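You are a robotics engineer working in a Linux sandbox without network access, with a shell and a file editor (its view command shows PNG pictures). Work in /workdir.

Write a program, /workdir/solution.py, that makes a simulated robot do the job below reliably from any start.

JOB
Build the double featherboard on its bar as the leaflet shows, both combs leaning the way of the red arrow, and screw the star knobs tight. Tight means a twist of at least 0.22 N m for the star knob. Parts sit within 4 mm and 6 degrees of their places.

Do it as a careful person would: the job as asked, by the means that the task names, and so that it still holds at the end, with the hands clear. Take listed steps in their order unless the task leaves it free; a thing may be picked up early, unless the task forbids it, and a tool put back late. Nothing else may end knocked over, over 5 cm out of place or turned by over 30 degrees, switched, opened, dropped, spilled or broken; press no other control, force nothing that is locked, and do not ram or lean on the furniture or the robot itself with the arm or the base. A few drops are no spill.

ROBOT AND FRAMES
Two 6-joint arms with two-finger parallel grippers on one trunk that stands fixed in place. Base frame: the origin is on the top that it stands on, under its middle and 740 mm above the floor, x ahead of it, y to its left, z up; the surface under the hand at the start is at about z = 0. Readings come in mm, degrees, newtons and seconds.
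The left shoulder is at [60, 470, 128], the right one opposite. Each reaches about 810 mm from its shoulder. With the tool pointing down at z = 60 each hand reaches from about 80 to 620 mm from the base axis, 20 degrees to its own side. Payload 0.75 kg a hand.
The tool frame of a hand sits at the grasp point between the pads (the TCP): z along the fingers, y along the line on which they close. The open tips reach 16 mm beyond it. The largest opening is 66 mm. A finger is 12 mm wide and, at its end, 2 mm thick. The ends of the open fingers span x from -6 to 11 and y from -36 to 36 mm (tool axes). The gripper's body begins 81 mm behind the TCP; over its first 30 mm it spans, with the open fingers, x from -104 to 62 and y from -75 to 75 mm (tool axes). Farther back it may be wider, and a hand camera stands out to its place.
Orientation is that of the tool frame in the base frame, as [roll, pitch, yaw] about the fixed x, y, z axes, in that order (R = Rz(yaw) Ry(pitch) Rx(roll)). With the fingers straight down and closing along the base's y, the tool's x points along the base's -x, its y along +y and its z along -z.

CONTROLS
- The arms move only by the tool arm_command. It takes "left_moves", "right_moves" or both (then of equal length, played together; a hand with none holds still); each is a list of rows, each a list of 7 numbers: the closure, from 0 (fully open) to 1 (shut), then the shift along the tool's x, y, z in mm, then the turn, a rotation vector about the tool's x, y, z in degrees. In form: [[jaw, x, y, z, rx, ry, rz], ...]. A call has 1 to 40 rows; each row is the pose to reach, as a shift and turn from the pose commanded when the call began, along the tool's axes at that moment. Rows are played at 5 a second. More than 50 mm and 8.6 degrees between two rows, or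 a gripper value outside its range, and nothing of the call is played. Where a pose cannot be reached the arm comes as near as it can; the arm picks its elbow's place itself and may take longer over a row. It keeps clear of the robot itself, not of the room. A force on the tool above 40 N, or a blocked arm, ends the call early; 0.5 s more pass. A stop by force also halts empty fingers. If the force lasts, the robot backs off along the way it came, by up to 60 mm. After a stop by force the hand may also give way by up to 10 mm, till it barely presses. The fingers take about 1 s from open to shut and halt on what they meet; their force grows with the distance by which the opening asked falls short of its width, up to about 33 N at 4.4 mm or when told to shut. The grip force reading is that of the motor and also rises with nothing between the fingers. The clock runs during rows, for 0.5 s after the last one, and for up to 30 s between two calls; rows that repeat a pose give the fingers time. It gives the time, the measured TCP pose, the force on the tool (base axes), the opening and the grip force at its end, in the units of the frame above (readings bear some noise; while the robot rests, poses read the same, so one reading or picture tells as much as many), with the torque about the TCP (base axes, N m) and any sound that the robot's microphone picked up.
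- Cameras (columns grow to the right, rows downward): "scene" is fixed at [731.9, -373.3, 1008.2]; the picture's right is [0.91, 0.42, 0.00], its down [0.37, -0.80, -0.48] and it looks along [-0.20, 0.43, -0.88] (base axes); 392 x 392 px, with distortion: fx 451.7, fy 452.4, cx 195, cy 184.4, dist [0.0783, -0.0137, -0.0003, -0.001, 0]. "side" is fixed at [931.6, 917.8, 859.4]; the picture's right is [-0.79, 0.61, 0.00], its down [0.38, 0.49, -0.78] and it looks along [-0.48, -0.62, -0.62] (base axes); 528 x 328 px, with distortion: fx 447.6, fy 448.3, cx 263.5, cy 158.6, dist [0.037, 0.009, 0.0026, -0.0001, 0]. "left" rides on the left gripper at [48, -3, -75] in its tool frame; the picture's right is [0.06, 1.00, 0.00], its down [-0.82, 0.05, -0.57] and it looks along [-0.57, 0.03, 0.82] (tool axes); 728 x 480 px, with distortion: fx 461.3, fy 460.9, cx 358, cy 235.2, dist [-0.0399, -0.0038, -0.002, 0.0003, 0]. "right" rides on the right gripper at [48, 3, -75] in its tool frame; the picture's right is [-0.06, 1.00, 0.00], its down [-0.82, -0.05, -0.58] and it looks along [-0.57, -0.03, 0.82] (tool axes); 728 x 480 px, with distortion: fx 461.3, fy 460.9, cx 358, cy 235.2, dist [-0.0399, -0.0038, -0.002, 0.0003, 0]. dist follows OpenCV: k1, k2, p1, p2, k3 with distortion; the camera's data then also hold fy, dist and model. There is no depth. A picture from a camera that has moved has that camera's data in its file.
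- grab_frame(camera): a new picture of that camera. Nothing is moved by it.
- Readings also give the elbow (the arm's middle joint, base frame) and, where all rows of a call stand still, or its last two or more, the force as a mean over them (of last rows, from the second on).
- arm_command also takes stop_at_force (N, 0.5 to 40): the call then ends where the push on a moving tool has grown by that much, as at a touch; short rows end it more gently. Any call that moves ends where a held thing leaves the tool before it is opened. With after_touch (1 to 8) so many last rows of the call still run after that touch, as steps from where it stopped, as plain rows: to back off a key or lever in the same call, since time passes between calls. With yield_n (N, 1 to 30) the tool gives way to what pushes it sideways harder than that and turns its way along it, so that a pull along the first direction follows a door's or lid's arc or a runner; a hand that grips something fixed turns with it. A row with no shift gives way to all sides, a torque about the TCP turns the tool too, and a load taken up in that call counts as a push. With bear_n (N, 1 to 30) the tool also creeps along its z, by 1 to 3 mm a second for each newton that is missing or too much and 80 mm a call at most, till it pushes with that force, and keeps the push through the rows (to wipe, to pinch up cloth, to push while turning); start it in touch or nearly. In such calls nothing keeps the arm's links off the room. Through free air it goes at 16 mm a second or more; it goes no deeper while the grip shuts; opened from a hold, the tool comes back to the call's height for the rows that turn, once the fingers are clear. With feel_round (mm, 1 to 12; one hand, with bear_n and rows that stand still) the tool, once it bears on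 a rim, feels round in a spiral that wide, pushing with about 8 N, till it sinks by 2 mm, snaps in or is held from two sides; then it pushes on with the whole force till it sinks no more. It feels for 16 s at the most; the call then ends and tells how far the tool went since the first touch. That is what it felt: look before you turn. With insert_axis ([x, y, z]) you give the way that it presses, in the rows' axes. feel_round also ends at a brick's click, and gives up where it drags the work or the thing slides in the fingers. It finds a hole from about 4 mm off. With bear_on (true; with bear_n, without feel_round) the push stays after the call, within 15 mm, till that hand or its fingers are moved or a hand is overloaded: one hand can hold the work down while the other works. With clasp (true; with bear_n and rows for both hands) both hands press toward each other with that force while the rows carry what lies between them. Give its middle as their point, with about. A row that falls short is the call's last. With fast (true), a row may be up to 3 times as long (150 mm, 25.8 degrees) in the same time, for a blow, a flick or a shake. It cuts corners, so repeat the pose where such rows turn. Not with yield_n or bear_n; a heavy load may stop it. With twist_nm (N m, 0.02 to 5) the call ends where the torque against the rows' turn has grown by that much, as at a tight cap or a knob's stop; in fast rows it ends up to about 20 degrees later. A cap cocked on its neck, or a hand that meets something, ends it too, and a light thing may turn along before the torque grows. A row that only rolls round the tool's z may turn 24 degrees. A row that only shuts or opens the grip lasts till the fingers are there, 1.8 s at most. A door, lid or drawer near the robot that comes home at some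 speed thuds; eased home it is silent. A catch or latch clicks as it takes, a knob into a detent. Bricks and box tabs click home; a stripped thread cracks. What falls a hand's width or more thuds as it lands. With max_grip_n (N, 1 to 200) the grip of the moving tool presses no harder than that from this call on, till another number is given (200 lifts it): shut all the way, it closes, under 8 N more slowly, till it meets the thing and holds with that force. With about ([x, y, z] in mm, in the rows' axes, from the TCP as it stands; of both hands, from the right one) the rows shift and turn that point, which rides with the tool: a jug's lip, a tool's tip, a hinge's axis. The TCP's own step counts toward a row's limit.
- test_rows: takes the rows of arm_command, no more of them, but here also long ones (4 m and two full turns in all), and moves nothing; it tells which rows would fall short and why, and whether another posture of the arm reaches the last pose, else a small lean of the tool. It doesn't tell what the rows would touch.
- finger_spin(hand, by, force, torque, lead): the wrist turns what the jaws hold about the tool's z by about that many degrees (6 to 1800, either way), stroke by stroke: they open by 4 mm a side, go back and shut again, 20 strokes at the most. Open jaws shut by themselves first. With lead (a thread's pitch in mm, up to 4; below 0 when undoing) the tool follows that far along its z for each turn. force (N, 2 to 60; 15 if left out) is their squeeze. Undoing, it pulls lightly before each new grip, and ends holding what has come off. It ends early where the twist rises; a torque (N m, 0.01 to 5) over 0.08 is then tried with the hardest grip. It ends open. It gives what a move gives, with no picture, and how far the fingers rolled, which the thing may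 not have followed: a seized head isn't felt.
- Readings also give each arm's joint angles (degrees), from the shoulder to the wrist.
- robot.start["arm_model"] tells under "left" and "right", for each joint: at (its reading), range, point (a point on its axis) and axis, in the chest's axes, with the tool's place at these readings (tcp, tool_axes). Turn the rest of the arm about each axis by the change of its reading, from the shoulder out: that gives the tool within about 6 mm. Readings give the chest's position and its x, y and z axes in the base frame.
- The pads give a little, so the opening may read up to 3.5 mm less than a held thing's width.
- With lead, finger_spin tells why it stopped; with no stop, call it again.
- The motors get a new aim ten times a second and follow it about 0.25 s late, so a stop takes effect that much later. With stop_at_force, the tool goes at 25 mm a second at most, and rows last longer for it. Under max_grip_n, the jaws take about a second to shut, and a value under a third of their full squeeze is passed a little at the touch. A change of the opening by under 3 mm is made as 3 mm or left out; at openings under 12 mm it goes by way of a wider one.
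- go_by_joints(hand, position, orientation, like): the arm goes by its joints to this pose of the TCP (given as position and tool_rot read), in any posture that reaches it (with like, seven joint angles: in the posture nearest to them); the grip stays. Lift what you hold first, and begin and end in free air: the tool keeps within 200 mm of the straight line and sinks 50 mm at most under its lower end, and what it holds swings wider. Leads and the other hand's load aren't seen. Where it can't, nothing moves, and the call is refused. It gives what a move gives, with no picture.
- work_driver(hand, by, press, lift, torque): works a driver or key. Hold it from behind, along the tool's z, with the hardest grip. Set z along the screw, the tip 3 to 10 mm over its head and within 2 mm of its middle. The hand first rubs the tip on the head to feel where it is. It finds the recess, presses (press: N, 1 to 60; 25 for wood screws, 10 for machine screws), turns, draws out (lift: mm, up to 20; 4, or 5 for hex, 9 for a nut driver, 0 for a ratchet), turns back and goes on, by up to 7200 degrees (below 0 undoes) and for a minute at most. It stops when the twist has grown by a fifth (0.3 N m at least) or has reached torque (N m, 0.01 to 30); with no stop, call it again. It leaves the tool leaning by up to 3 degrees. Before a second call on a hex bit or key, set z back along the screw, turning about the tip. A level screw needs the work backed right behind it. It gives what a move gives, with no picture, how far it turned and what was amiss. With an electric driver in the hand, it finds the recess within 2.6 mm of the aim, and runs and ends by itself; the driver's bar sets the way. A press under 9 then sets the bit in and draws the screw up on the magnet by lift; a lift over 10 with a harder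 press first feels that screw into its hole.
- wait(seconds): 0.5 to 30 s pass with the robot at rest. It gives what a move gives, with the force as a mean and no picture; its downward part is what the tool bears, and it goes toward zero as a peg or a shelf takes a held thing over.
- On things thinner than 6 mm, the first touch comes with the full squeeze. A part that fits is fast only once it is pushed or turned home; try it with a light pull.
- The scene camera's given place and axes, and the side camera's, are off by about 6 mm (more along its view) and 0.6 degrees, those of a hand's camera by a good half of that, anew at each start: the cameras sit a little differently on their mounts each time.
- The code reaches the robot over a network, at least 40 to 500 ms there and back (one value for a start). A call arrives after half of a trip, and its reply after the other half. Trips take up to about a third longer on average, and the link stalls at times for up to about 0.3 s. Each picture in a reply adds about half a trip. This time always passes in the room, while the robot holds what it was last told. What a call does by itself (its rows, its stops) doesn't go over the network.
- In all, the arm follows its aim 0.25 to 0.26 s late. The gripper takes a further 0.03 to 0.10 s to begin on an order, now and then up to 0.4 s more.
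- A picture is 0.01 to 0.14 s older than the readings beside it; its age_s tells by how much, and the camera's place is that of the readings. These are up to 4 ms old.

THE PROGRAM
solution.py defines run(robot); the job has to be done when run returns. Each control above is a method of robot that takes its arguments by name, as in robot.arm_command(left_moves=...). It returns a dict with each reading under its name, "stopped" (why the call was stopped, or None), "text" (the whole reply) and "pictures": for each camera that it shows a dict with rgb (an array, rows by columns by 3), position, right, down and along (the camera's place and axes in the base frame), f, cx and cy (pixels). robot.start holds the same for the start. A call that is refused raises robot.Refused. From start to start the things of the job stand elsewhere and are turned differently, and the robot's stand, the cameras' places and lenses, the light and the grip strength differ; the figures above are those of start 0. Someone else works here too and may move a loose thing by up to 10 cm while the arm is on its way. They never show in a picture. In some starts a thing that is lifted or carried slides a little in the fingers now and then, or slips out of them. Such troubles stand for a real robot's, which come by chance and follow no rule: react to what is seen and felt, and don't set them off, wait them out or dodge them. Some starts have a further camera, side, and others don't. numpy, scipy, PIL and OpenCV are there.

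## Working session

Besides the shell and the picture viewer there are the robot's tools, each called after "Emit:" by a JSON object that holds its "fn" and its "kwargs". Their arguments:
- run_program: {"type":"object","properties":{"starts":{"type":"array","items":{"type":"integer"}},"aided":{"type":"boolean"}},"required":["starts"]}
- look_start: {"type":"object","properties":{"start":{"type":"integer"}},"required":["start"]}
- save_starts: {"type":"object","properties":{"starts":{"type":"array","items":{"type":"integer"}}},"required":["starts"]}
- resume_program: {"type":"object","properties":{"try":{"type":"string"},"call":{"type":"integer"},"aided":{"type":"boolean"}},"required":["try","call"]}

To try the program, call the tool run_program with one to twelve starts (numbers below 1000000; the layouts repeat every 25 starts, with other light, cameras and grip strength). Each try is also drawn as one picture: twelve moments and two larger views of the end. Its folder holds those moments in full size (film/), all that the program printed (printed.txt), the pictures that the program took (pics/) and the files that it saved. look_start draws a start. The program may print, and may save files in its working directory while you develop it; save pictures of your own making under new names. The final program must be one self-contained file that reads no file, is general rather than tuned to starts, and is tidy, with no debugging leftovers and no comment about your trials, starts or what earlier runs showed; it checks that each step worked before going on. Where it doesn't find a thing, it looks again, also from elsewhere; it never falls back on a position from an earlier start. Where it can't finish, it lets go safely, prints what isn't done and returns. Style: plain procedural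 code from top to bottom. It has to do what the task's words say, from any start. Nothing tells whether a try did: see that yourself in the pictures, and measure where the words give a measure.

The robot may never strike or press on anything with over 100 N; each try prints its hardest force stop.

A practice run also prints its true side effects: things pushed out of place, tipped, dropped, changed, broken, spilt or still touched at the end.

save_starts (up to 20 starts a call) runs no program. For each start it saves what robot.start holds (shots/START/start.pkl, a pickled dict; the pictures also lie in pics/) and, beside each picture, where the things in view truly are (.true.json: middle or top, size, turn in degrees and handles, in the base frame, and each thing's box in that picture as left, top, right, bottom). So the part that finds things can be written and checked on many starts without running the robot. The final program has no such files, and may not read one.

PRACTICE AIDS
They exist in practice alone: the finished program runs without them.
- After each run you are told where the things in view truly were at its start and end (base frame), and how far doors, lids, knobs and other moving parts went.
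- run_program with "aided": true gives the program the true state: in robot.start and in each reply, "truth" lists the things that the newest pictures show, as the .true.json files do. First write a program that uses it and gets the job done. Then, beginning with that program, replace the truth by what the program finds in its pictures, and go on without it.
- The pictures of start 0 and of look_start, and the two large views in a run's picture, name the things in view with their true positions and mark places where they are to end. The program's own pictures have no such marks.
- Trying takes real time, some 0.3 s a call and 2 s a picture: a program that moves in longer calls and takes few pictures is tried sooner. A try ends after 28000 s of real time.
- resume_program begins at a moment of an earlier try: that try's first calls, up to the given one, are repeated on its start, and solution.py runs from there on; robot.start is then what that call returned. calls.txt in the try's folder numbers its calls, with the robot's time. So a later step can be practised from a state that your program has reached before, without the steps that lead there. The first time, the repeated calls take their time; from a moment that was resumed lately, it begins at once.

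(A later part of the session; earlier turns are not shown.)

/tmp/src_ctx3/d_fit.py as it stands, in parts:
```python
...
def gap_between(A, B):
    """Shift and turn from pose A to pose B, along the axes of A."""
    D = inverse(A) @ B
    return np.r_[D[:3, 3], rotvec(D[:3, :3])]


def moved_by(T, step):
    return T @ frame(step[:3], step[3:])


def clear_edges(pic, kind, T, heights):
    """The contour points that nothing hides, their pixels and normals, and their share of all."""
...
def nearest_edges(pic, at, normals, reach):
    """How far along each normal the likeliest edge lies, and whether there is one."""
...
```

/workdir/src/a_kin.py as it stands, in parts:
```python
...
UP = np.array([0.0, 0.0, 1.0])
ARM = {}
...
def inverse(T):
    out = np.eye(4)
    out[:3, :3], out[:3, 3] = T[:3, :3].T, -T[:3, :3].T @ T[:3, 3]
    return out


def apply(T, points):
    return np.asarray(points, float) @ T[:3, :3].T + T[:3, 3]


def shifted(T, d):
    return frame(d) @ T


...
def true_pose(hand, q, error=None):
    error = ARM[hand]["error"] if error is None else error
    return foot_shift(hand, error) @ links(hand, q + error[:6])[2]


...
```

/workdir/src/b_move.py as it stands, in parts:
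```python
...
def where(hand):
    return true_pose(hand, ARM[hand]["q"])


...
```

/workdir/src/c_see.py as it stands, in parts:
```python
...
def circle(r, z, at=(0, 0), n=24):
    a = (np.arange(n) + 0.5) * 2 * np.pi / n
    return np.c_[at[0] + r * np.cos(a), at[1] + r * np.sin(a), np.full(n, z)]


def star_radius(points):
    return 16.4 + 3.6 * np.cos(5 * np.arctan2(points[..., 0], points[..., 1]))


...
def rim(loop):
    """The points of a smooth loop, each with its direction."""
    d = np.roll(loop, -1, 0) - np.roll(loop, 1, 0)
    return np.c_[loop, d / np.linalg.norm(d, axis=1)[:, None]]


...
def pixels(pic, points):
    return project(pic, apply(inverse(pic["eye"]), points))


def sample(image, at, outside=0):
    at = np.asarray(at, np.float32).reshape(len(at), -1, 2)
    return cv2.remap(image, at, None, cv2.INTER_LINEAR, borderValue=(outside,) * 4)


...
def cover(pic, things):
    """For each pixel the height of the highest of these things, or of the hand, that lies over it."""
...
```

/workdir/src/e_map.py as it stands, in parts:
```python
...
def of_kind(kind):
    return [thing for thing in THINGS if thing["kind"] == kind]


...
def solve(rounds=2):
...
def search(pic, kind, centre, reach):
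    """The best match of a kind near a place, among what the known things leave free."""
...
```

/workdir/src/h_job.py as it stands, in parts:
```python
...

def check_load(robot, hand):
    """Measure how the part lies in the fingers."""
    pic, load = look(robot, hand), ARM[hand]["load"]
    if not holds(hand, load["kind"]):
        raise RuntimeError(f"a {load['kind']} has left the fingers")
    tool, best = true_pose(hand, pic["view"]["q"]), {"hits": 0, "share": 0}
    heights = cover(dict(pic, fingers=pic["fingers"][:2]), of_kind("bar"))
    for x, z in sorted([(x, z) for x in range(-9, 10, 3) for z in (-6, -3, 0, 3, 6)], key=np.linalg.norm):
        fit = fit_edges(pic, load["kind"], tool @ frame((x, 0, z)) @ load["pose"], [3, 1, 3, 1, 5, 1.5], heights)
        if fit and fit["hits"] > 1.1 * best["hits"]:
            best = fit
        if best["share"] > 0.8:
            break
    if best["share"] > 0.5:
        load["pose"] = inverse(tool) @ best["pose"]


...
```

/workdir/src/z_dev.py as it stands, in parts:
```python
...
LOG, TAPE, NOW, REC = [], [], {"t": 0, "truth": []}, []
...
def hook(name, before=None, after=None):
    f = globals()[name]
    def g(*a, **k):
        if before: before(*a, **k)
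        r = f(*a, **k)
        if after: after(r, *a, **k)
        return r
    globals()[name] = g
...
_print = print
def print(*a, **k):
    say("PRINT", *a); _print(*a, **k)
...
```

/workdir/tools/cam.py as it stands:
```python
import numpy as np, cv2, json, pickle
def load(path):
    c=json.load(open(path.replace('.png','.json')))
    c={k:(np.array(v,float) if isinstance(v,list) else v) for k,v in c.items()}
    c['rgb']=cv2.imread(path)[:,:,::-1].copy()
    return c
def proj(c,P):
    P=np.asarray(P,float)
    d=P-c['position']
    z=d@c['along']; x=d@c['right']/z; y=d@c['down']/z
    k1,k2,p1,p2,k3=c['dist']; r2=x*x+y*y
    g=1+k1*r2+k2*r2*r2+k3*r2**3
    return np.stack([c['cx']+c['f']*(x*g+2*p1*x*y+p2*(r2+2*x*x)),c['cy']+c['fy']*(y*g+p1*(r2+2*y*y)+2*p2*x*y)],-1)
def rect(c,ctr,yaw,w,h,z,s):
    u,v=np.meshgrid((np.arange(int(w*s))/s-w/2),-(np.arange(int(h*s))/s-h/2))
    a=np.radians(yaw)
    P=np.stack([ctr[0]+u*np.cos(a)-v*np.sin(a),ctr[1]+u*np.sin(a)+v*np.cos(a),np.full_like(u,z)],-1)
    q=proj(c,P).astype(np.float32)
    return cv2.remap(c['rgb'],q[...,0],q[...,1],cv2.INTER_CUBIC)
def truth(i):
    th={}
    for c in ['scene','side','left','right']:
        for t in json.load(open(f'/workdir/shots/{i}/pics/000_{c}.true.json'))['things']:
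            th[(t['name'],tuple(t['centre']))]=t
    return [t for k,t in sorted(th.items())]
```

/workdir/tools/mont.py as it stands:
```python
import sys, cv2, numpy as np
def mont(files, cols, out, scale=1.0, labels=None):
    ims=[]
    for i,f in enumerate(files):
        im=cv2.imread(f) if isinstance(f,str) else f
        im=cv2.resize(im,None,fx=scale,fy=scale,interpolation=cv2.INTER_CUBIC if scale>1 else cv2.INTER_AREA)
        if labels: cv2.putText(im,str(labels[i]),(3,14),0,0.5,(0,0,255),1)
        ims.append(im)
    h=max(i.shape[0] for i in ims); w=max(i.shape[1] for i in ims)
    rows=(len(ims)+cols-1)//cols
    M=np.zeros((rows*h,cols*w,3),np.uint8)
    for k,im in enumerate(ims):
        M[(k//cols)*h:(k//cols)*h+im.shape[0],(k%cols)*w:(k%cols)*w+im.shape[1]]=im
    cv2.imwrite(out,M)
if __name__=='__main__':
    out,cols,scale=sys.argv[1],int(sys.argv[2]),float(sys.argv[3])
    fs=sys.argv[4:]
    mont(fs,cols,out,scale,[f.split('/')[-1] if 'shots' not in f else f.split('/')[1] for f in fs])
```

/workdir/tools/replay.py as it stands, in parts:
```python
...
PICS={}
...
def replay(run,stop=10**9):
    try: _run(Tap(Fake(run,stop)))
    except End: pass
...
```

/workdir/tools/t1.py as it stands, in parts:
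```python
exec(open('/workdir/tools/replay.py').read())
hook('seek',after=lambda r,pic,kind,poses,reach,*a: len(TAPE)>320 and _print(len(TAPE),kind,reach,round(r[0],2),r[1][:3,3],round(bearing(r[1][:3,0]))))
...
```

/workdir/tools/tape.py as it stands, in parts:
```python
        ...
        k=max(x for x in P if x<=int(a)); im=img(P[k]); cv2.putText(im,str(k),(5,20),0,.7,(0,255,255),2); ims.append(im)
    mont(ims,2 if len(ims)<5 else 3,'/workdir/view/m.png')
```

```bash
cd /workdir && OMP_NUM_THREADS=1 python tools/d1.py 2>&1 | sed 's/c:.*w:/w:/'
```

```text
 0 5s w:r25/2 l25/2  k:l30/2 [r30 0 72]l25/1 [l20 0 72]
 1 4s w:l25/2 r35/3  k:l40/6 [l40 0 72]l30/1 [l20 0 72]
 2 4s w:l25/2 r35/3  k:r50/5 [l20 0 72]l25/1 [l20 0 72]
 3 3s w:l25/2 r35/3  k:r35/2 [r40 0 72]l30/2 [l20 0 72]
 4 4s w:l25/2 r30/4  k:r35/3 [l20 0 72]l25/1 [l20 0 72]
 5 4s w:l25/2 r35/3  k:r53/7 [l25 -12 72]r35/2 [r40 0 72]
 6 4s w:l25/2 r25/2  k:l25/1 [l20 0 72]r25/1 [r20 0 72]
 7 4s w:l25/2 r30/3  k:l53/8 [l40 0 72]l25/1 [l20 0 72]
 8 4s w:l25/2 r35/3  k:l53/7 [l20 0 72]r40/3 [r50 12 72]
 9 3s w:l25/2 r35/3  k:r56/9 [l20 0 72]l40/3 [r40 0 72]
10 4s w:l25/2 r35/3  k:r50/5 [r40 0 72]r58/12 [l25 0 72]
11 3s w:l25/2 r35/3  k:l45/4 [r40 0 72]l25/1 [l20 0 72]
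12 4s w:l25/2 r35/3  k:l45/5 [l20 0 72]l25/1 [l20 0 72]
13 4s w:l25/2 r35/3  k:r45/4 [l20 0 72]l30/3 [l20 0 72]
14 4s w:l25/2 r35/3  k:r56/8 [l25 0 72]r35/2 [r40 0 72]
15 3s w:r25/2 l35/3  k:r45/5 [r20 0 72]l35/3 [r35 0 72]
16 4s w:l25/2 r35/3  k:l25/2 [l20 0 72]l30/2 [l20 0 72]
17 3s w:l25/2 r30/3  k:l45/5 [l20 0 72]r35/2 [r40 0 72]
18 3s w:l25/2 r35/3  k:l35/2 [l20 0 72]l25/1 [l20 0 72]
19 3s w:l25/2 r35/3  k:r50/8 [r40 0 72]l40/5 [l20 0 72]
20 4s w:l25/2 r35/3  k:r53/7 [l20 0 72]l25/1 [l20 0 72]
21 3s w:l25/2 r30/3  k:l45/6 [l40 0 72]l40/3 [l20 0 72]
22 4s w:l25/2 r35/3  k:l50/6 [l20 0 72]r30/2 [r40 0 72]
23 4s w:l25/2 r35/3  k:l40/4 [l20 0 72]r35/2 [r40 0 72]
24 4s w:l25/2 r35/3  k:r50/6 [l20 0 72]l40/5 [l20 0 72]
```

```bash
cd /workdir && cat > tools/bias.py <<'E'
import sys,glob,re
import numpy as np
np.set_printoptions(precision=1,suppress=True)
rows=[]
for pre in sys.argv[1:]:
  for d in sorted(glob.glob(f'/workdir/runs/{pre}*')):
    try: L=open(d+'/log.txt').read().split('\n')
    except FileNotFoundError: continue
    for i,l in enumerate(L):
        if 'PLAN' in l: w=l.split(); kind,hand,lean=w[3],w[4],int(w[6]); n=0; first=None
        if ' load ' in l and first is None: first=np.array(re.search(r'load \[([^\]]*)\]',l).group(1).split(),float)
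        if ' studs ' in l:
            n+=1
            if 'None' not in l:
                p=np.array(re.search(r'in bar \[([^\]]*)\]',L[i-1]).group(1).split(),float)
                e=p[:2]-([0,6.8] if kind=='comb' else [45*np.sign(p[0]),0])
                sh=np.array([470 if hand=='left' else -470,420.])-[45*np.sign(p[0])+45,0]; u=-sh/np.linalg.norm(sh)
                rows.append((kind,hand,lean,d.split('/')[-1],n,round(e@u,1),round(e@[u[1],-u[0]],1),first[:3]))
for r in sorted(rows,key=lambda r:r[:4]):
    if r[0]!='comb': print(*r)
E
python tools/bias.py 027 028 029
```

```text
knob left 25 027_start0 1 -0.8 -0.4 [ 1.  -0.7  0.9]
knob left 25 028_start1 1 -1.8 0.1 [ 1.  -1.   1.2]
knob left 30 029_start3 5 -2.9 -0.8 [ 2.1 -0.1  0.6]
knob left 40 028_start1 1 -1.7 0.3 [ 2.2 -1.   1. ]
knob right 30 029_start3 6 -2.7 0.5 [ 1.1 -1.2  0.7]
knob right 35 029_start5 1 -1.8 0.1 [ 1.8 -1.4 -0. ]
knob right 50 029_start10 1 -2.6 -0.1 [-1.9  1.2  0.8]
knob right 53 029_start5 7 -3.4 0.1 [-2.4  1.5 -0.3]
spacer left 25 027_start0 1 -1.5 0.5 [ 0.4  0.7 -0.4]
spacer left 25 028_start1 1 0.7 0.4 [1.1 1.1 0.2]
spacer left 25 029_start10 1 0.0 -0.6 [ 1.4  1.  -0.3]
spacer left 25 029_start2 7 -5.6 1.5 [ 0.3 -0.6 -0.4]
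spacer left 25 029_start3 1 0.0 -0.2 [1.  0.2 0. ]
spacer left 25 029_start5 1 -2.1 0.2 [ 0.8 -0.2 -0.5]
spacer right 25 027_start0 1 -0.2 -0.3 [-0.4  0.8  0.2]
spacer right 25 029_start2 3 -1.2 -3.5 [-0.1  0.1 -0.6]
spacer right 30 029_start10 1 -0.5 0.3 [0.4 1.1 0.1]
spacer right 30 029_start3 1 -0.3 1.2 [-0.1  1.  -0.1]
spacer right 35 028_start1 1 -0.3 -0.1 [0.8 0.7 1.2]
spacer right 35 029_start5 1 -1.1 -0.7 [ 0.4  1.5 -0.6]
washer left 20 027_start0 1 -0.8 0.5 [ 0.2  0.7 -0.2]
washer left 20 029_start2 1 -2.2 1.0 [ 0.2 -0.7 -0.3]
washer left 20 029_start3 1 -2.3 -1.7 [-0.2  0.3 -0. ]
washer left 25 028_start1 1 0.6 -1.2 [0.1 1.1 1. ]
washer left 25 029_start10 1 -0.0 -1.7 [-0.   0.9  0.4]
washer left 25 029_start5 1 -2.4 0.1 [-0.7 -0.1  0. ]
washer right 25 027_start0 1 -1.1 0.2 [0.1 0.9 0.6]
washer right 25 028_start1 1 -0.9 -0.4 [-0.6  0.7  1.2]
washer right 25 029_start3 2 -1.3 -0.4 [-0.2  1.1 -0.3]
washer right 25 029_start5 1 -0.4 0.1 [-0.3  1.4 -0.2]
washer right 30 029_start10 1 -0.6 -0.5 [0.3 1.1 0.4]
```

```bash
cd /workdir && cat > /tmp/t3.py <<'E'
import sys; run,stops=sys.argv[1],[int(a) for a in sys.argv[2:]]; sys.argv=['x']
exec(open('/workdir/tools/replay.py').read())
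ims=[]
def after(r,robot,h):
    if len(TAPE) in stops:
        pic=PICS[len(TAPE)]; load=ARM[h]['load']; T=true_pose(h,pic['view']['q'])@load['pose']
        heights = cover(dict(pic, fingers=pic["fingers"][:2]), of_kind("bar"))
        s=3; im=cv2.resize(cv2.LUT(pic['rgb'][:,:,::-1].copy(),(255*(np.arange(256)/255)**.6).astype(np.uint8)),None,fx=s,fy=s,interpolation=cv2.INTER_CUBIC)
        for x,y in clear_edges(pic,load['kind'],T,heights)[1]: cv2.circle(im,(int((x+.5)*s),int((y+.5)*s)),2,(0,255,0),-1)
        cx,cy=(pixels(pic,apply(T,[[0,0,12]]))[0]*s).astype(int)
        ims.append(im[max(0,cy-280):max(0,cy-280)+560,cx-380:cx+380]); _print(apply(inverse(T),pic['eye'][:3,3]),ARM[h]['error'][12:])
hook('check_load',after=after)
replay(run,max(stops)+1)
mont(ims,2,'/workdir/view/m.png')
E
OMP_NUM_THREADS=1 python /tmp/t3.py 029_start3 386 454 698 780
```

```text
Traceback (most recent call last):
  File "/tmp/t3.py", line 13, in <module>
    replay(run,max(stops)+1)
    ~~~~~~^^^^^^^^^^^^^^^^^^
  File "<string>", line 23, in replay
  File "<string>", line 11, in __init__
IndexError: list index out of range
```

View /workdir/view/m.png

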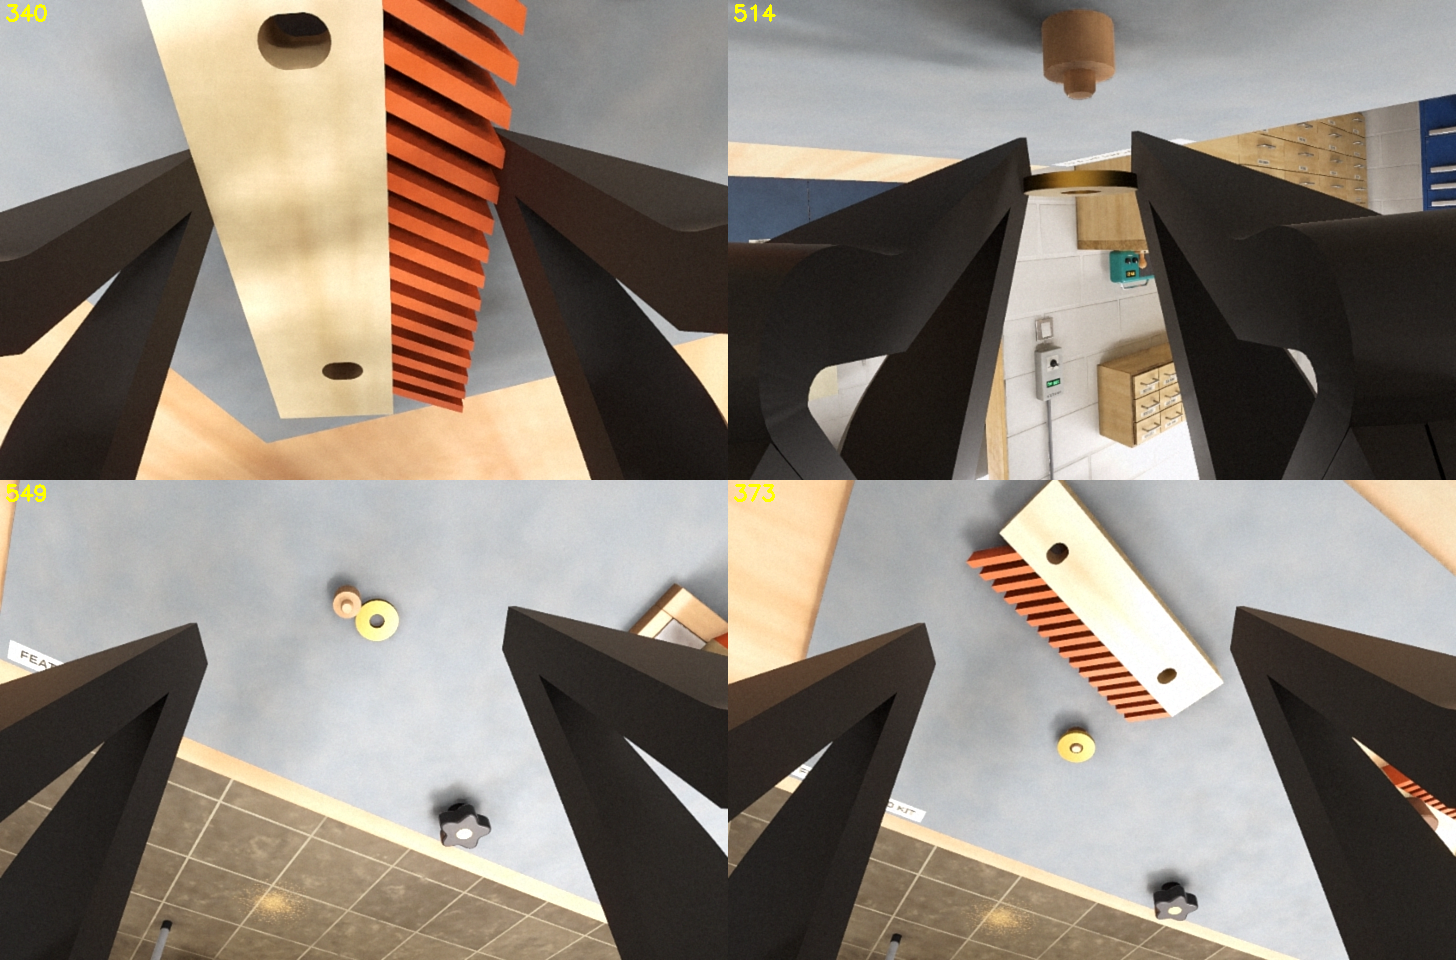

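```bash
cd /workdir && sed -i 's/import sys; run,stops/import sys; RUN,stops/; s/replay(run,/replay(RUN,/' /tmp/t3.py && cp /tmp/t3.py tools/inhand.py && OMP_NUM_THREADS=1 python tools/inhand.py 029_start3 386 454 698 780
```

```text
[81.96  5.54 61.24] [ 0.76 -0.04 -1.76 -0.2   0.18  0.16]
[82.65  5.62 59.83] [ 0.77 -0.13 -1.76 -0.21  0.2   0.17]
[71.3   0.4  56.27] [-5.54  0.13  7.62  0.07 -0.03 -0.02]
[72.39  1.35 54.58] [-5.52  0.27  7.59  0.07 -0.04 -0.04]
```

View /workdir/view/m.png

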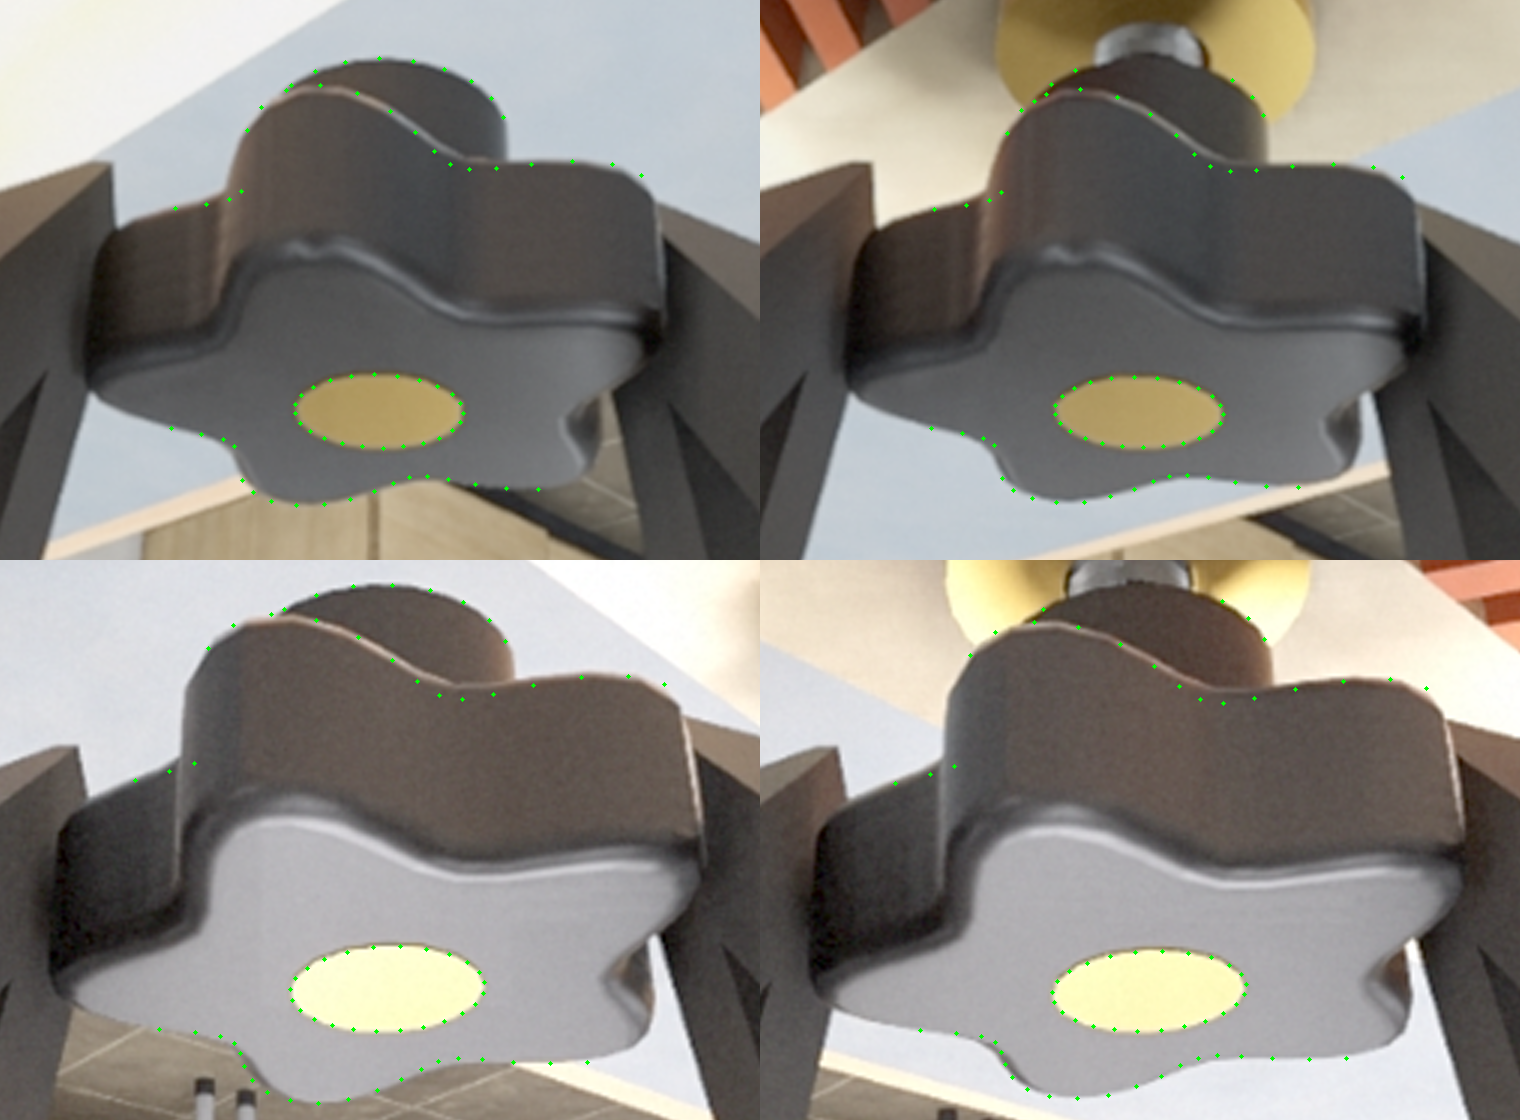

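```bash
cd /workdir && cat > /tmp/t4.py <<'E'
import sys; sys.argv=['x']
exec(open('/workdir/tools/replay.py').read())
import os
def job(RUN):
    out=[]; st={'n':0}
    def before(robot,h): st['prior']=ARM[h]['load']['pose'].copy()
    def after(r,robot,h):
        load=ARM[h]['load']
        first=id(load)!=st.get('id'); st['id']=id(load); st['keep']=load
        st['n']=0 if first else st['n']+1
        if st['n']<2:
            pic=PICS[len(TAPE)]; tool=true_pose(h,pic['view']['q'])
            keep={k:pic[k] for k in ('rgb','eye','f','fy','cx','cy','dist')}; keep['fingers']=pic['fingers'][:2]
            out.append(dict(kind=load['kind'],pic=keep,T=tool@load['pose'],prior=tool@st['prior'],first=first,run=RUN,hand=h,call=len(TAPE),tool=tool))
    hook('check_load',before,after)
    try: replay(RUN)
    except Exception as e: _print(RUN,e)
    return out
from multiprocessing import Pool
with Pool(2,maxtasksperchild=1) as p: R=p.map(job,['029_start2','029_start3','029_start5','029_start10','028_start1','027_start0'],1)
R=sum(R,[]); pickle.dump(R,open('/tmp/inhand.pkl','wb')); _print(len(R),[r['run'][4:] for r in R if r['kind']=='knob'])
E
OMP_NUM_THREADS=1 python /tmp/t4.py 2>&1 | grep -v Trouble
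```

```text
Not done: a washer could not be fitted
The featherboard is built and both knobs are tight.
Not done: a knob could not be fitted
The featherboard is built and both knobs are tight.
diverged at 39 arm_command arm_command
diverged at 21 grab_frame arm_command
64 ['start3', 'start3', 'start3', 'start3', 'start5', 'start5', 'start5', 'start5', 'start10', 'start10']
```

```bash
cd /workdir && cat > /tmp/t5.py <<'E'
exec(open('/workdir/tools/pre.py').read())
R=[r for r in pickle.load(open('/tmp/inhand.pkl','rb')) if r['kind']=='knob']
for r in R: r['pic']['smooth']=cv2.GaussianBlur(r['pic']['rgb'].astype(np.float32),(0,0),0.7); r['h']=cover(r['pic'],[])
names='R0 A1 A2 ztop zlow hub disc'.split()
p=np.array([15.9,3.6,0,21.4,10.6,8.7,5.55])
def pts(p):
    u=circle(1,0,n=120); a=5*np.arctan2(u[:,0],u[:,1]); r=p[0]+p[1]*np.cos(a)+p[2]*np.cos(2*a)
    return np.vstack([rim(u*r[:,None]+[0,0,p[3]]),rim(u*r[:,None]+[0,0,p[4]]),rim(circle(p[5],0,n=48)),rim(circle(p[6],22,n=24))])
def select(p,r):
    E=pts(p); eye=apply(inverse(r['T']),r['pic']['eye'][:3,3]); d=eye[:2]-E[:,:2]; f=(E[:,4]*d[:,0]-E[:,3]*d[:,1])/np.linalg.norm(d,axis=1)
    g=np.r_[np.zeros(120),np.ones(120),np.full(48,2),np.full(24,3)]
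    ok=np.where(g==0,f<-.3,np.where(g==3,True,f>.3))
    rays=(eye-E[:,:3])/(eye[2]-E[:,2:3]); cuts=np.stack([E[:,:3]+rays*(z-E[:,2:3]) for z in (10.6,13,16,19,21.4)])
    ok&=~((np.linalg.norm(cuts[...,:2],axis=2)<star_radius(cuts)-np.where(g==2,0,1.2)).any(0))|(g==3)
    at=pixels(r['pic'],apply(r['T'],E[:,:3])); ok&=sample(r['h'],at,999)[:,0]<500
    return ok,g
for it,reach in enumerate((6,5,4,3,3,3,2,2)):
    n=len(p); H=np.zeros((n+6*len(R),)*2); b=np.zeros(len(H)); res=[]
    for k,r in enumerate(R):
        ok,g=select(p,r); E=pts(p)[ok]; pic=r['pic']; at=pixels(pic,apply(r['T'],E[:,:3])); ah=pixels(pic,apply(r['T'],E[:,:3]+.1*E[:,3:]))-at
        N=ah[:,::-1]*[-1,1]/np.linalg.norm(ah,axis=1)[:,None]; off,found=nearest_edges(pic,at,N,reach)
        J=np.stack([np.sum((pixels(pic,apply(r['T'],pts(p+d)[ok,:3]))-at)*N,1) for d in np.eye(n)*.01]+[np.sum((pixels(pic,apply(moved_by(r['T'],d),E[:,:3]))-at)*N,1) for d in np.eye(6)*.01],1)/.01
        w=found/(1+(off/(reach*.4))**2); c=np.r_[np.arange(n),n+6*k+np.arange(6)]
        H[np.ix_(c,c)]+=J.T@(J*w[:,None]); b[c]+=J.T@(w*off); res.append([np.sqrt(np.median(off[found&(g[ok]==j)]**2)) for j in range(4)])
    s=np.linalg.solve(H+np.eye(len(H))*.05,b); p=p+s[:n]
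    for k,r in enumerate(R): r['T']=moved_by(r['T'],s[n+6*k:n+6*k+6])
    print(dict(zip(names,p.round(2).tolist())),np.nanmean(res,0))
for r in R:
    if r['first']:
        eye=apply(inverse(r['T']),r['pic']['eye'][:3,3]); print(r['run'],r['hand'],gap_between(r['prior'],r['T'])*[np.sign(eye[0]),1,1,1,1,1])
ims=[]
for r in R[::3]:
    s=3; pic=r['pic']; im=cv2.resize(cv2.LUT(pic['rgb'][:,:,::-1].copy(),(255*(np.arange(256)/255)**.6).astype(np.uint8)),None,fx=s,fy=s,interpolation=cv2.INTER_CUBIC)
    for x,y in pixels(pic,apply(r['T'],pts(p)[select(p,r)[0],:3])): cv2.circle(im,(int((x+.5)*s),int((y+.5)*s)),2,(0,255,0),-1)
    cx,cy=(pixels(pic,apply(r['T'],[[0,0,12]]))[0]*s).astype(int); ims.append(im[max(0,cy-280):max(0,cy-280)+560,cx-380:cx+380])
mont(ims,2,'/workdir/view/m.png')
E
OMP_NUM_THREADS=1 python /tmp/t5.py
```

```text
{'R0': 15.75, 'A1': 3.04, 'A2': 0.14, 'ztop': 21.44, 'zlow': 10.41, 'hub': 8.66, 'disc': 5.4} [0.63 1.23 0.13 0.34]
{'R0': 15.77, 'A1': 2.91, 'A2': 0.16, 'ztop': 21.4, 'zlow': 10.43, 'hub': 8.63, 'disc': 5.39} [0.22 0.55 0.13 0.35]
{'R0': 15.78, 'A1': 2.84, 'A2': 0.17, 'ztop': 21.39, 'zlow': 10.44, 'hub': 8.64, 'disc': 5.39} [0.19 0.5  0.16 0.35]
{'R0': 15.76, 'A1': 2.83, 'A2': 0.16, 'ztop': 21.39, 'zlow': 10.43, 'hub': 8.64, 'disc': 5.39} [0.24 0.4  0.16 0.38]
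{'R0': 15.76, 'A1': 2.82, 'A2': 0.15, 'ztop': 21.4, 'zlow': 10.43, 'hub': 8.64, 'disc': 5.39} [0.22 0.38 0.16 0.39]
{'R0': 15.75, 'A1': 2.82, 'A2': 0.15, 'ztop': 21.4, 'zlow': 10.43, 'hub': 8.64, 'disc': 5.39} [0.23 0.37 0.17 0.39]
{'R0': 15.74, 'A1': 2.83, 'A2': 0.15, 'ztop': 21.4, 'zlow': 10.43, 'hub': 8.64, 'disc': 5.39} [0.23 0.35 0.16 0.38]
{'R0': 15.73, 'A1': 2.83, 'A2': 0.15, 'ztop': 21.4, 'zlow': 10.43, 'hub': 8.63, 'disc': 5.39} [0.22 0.35 0.17 0.38]
029_start3 left [ 2.28 -0.08  0.8   0.32  0.03 -1.72]
029_start3 right [ 1.34 -1.18  0.85 -0.09  0.13 -1.12]
029_start5 right [ 2.52  1.43 -0.32 -0.2  -0.54 -2.34]
029_start5 right [ 1.93 -1.36  0.1   0.43  0.12 -0.72]
029_start10 right [ 2.27  1.32  0.95 -0.15  0.01 -1.05]
```

View /workdir/view/m.png

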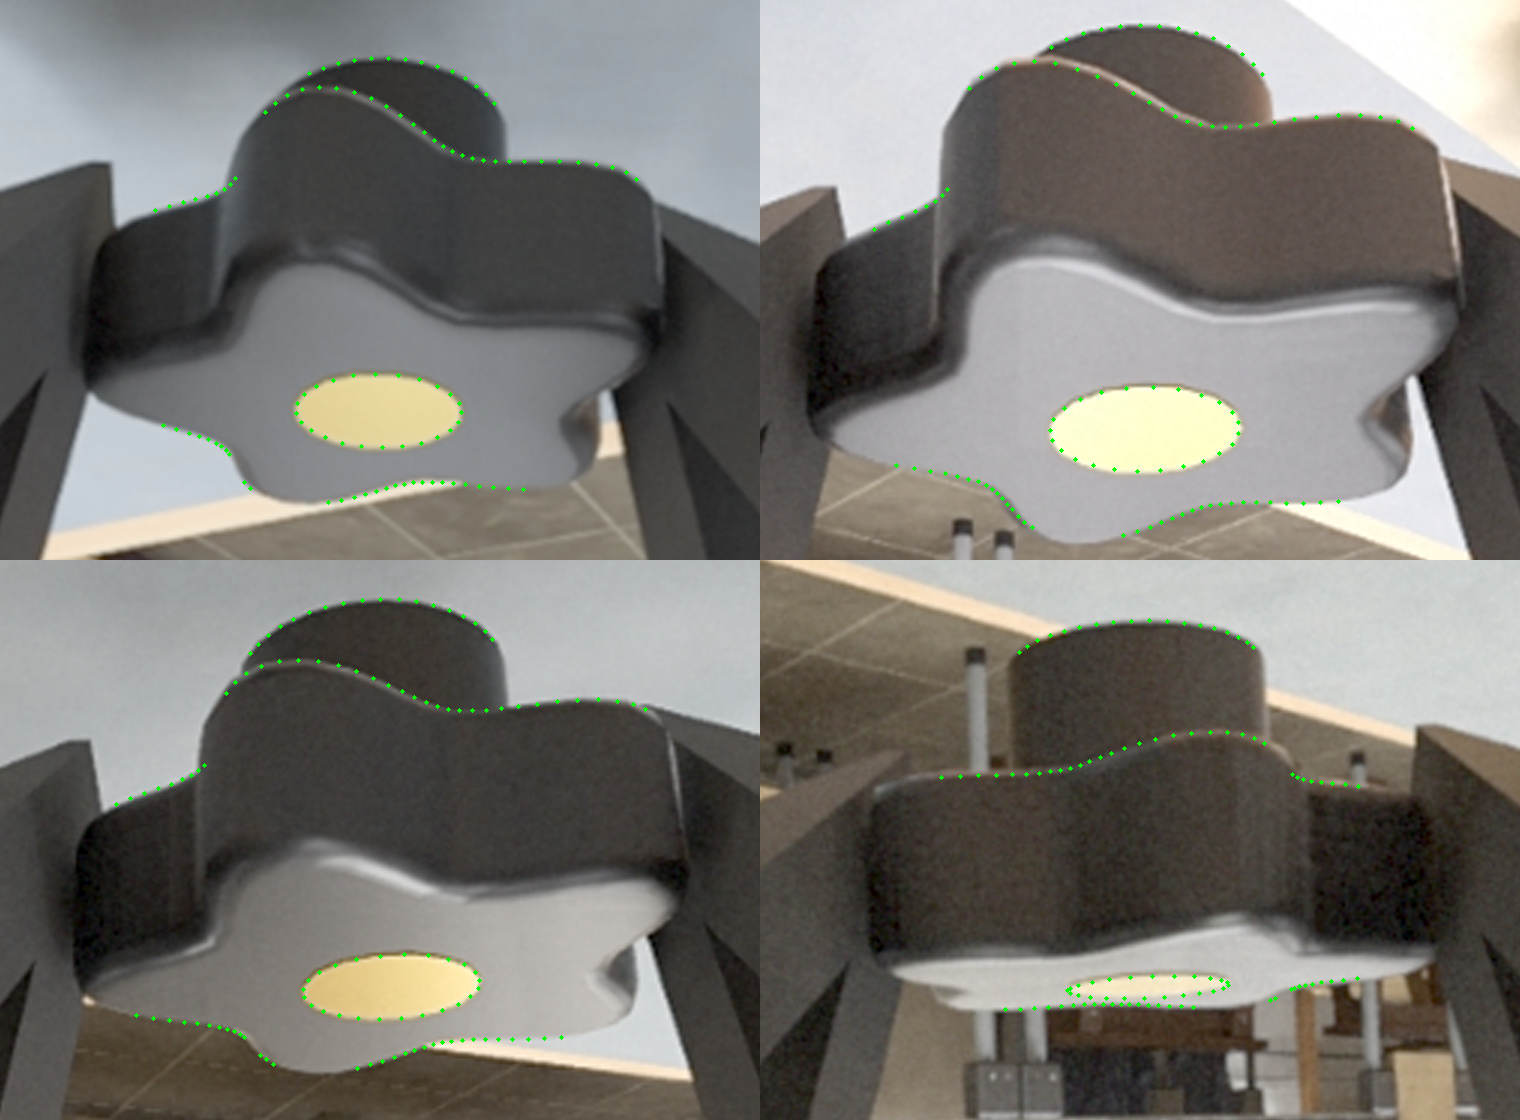

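```bash
cd /workdir && cat > /tmp/t6.py <<'E'
exec(open('/workdir/tools/pre.py').read())
R=[r for r in pickle.load(open('/tmp/inhand.pkl','rb')) if r['kind']=='knob']
for r in R: r['pic']['smooth']=cv2.GaussianBlur(r['pic']['rgb'].astype(np.float32),(0,0),0.7); r['h']=cover(r['pic'],[])
names='rho A1 ztop zlow hub disc zdisc R0'.split()
p=np.array([1.5,3,22,10,8.85,5.5,22.4,17]); prior=np.array([.05,.05,1e4,.05,.05,.05,.05,float(sys.argv[1])])
def star_radius(points): return 17 + 3 * np.cos(5 * np.arctan2(points[..., 0], points[..., 1]))
def pts(p,eye):
    u=circle(1,0,n=120); a=5*np.arctan2(u[:,0],u[:,1]); r=p[7]+p[1]*np.cos(a); out=[]
    for z in (p[2]-p[0],p[3]+p[0]):
        E=rim(u*r[:,None]+[0,0,z]); m=np.c_[E[:,4],-E[:,3],0*E[:,0]]; v=eye-E[:,:3]
        n=v[:,2:]*m-np.sum(v*m,1)[:,None]*UP; n/=np.linalg.norm(n,axis=1)[:,None]
        out.append(np.c_[E[:,:3]+p[0]*(n-m),E[:,3:]])
    return np.vstack(out+[rim(circle(p[4],0,n=48)),rim(circle(p[5],p[6],n=24))])
def EYE(r): return apply(inverse(r['T']),r['pic']['eye'][:3,3])
def select(p,r):
    eye=EYE(r); E=pts(p,eye); d=eye[:2]-E[:,:2]; f=(E[:,4]*d[:,0]-E[:,3]*d[:,1])/np.linalg.norm(d,axis=1)
    g=np.r_[np.zeros(120),np.ones(120),np.full(48,2),np.full(24,3)]
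    ok=np.where(g==0,f<-.15,np.where(g==3,True,f>.15))
    rays=(eye-E[:,:3])/(eye[2]-E[:,2:3]); cuts=np.stack([E[:,:3]+rays*(z-E[:,2:3]) for z in (11.5,13,16,19,20.5)])
    ok&=~((np.linalg.norm(cuts[...,:2],axis=2)<star_radius(cuts)-np.where(g==2,0,.3)).any(0))|(g==3)
    at=pixels(r['pic'],apply(r['T'],E[:,:3])); ok&=sample(r['h'],at,999)[:,0]<500
    return ok,g
for r in R:
    d=r['T'][:3,3]+12*UP-r['pic']['eye'][:3,3]; r['T']=shifted(r['T'],d*.022)
for it,reach in enumerate((6,5,4,3,3,3,2,2,2,2)):
    n=len(p); H=np.zeros((n+6*len(R),)*2); b=np.zeros(len(H)); res=[]
    for k,r in enumerate(R):
        ok,g=select(p,r); eye=EYE(r); E=pts(p,eye)[ok]; pic=r['pic']; at=pixels(pic,apply(r['T'],E[:,:3])); ah=pixels(pic,apply(r['T'],E[:,:3]+.1*E[:,3:]))-at
        N=ah[:,::-1]*[-1,1]/np.linalg.norm(ah,axis=1)[:,None]; off,found=nearest_edges(pic,at,N,reach)
        J=np.stack([np.sum((pixels(pic,apply(r['T'],pts(p+d,eye)[ok,:3]))-at)*N,1) for d in np.eye(n)*.01]+[np.sum((pixels(pic,apply(moved_by(r['T'],d),E[:,:3]))-at)*N,1) for d in np.eye(6)*.01],1)/.01
        w=found/(1+(off/(reach*.4))**2); c=np.r_[np.arange(n),n+6*k+np.arange(6)]
        H[np.ix_(c,c)]+=J.T@(J*w[:,None]); b[c]+=J.T@(w*off); res.append([np.sqrt(np.median(off[found&(g[ok]==j)]**2)) for j in range(4)])
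    s=np.linalg.solve(H+np.diag(np.r_[prior,np.full(6*len(R),.05)]),b); p=p+s[:n]
    for k,r in enumerate(R): r['T']=moved_by(r['T'],s[n+6*k:n+6*k+6])
print(dict(zip(names,p.round(2).tolist())),np.nanmean(res,0))
for r in R:
    if r['first']:
        eye=EYE(r); print(r['run'],r['hand'],gap_between(r['prior'],r['T'])*[np.sign(eye[0]),1,1,1,1,1])
E
OMP_NUM_THREADS=1 python /tmp/t6.py 1e5;OMP_NUM_THREADS=1 python /tmp/t6.py 0.05
```

```text
{'rho': 2.11, 'A1': 2.81, 'ztop': 22.0, 'zlow': 10.22, 'hub': 8.86, 'disc': 5.45, 'zdisc': 22.38, 'R0': 17.0} [0.16 0.35 0.14 0.32]
029_start3 left [ 0.82 -0.16 -0.21  0.25  0.34 -1.3 ]
029_start3 right [ 0.06 -1.14 -0.06 -0.03  0.46 -0.9 ]
029_start5 right [ 0.88  1.44 -0.84 -0.26 -0.13 -2.02]
029_start5 right [ 0.47 -1.34 -0.76  0.52  0.48 -0.65]
029_start10 right [ 0.63  1.31  0.37 -0.09  0.22 -0.88]
{'rho': 2.2, 'A1': 2.81, 'ztop': 22.0, 'zlow': 10.19, 'hub': 8.89, 'disc': 5.45, 'zdisc': 22.37, 'R0': 17.06} [0.16 0.36 0.13 0.33]
029_start3 left [ 0.72 -0.16 -0.25  0.28  0.37 -1.33]
029_start3 right [-0.03 -1.13 -0.09 -0.02  0.47 -0.94]
029_start5 right [ 0.85  1.44 -0.84 -0.25 -0.1  -1.97]
029_start5 right [ 0.39 -1.34 -0.79  0.53  0.48 -0.68]
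029_start10 right [ 0.59  1.31  0.37 -0.09  0.25 -0.87]
```

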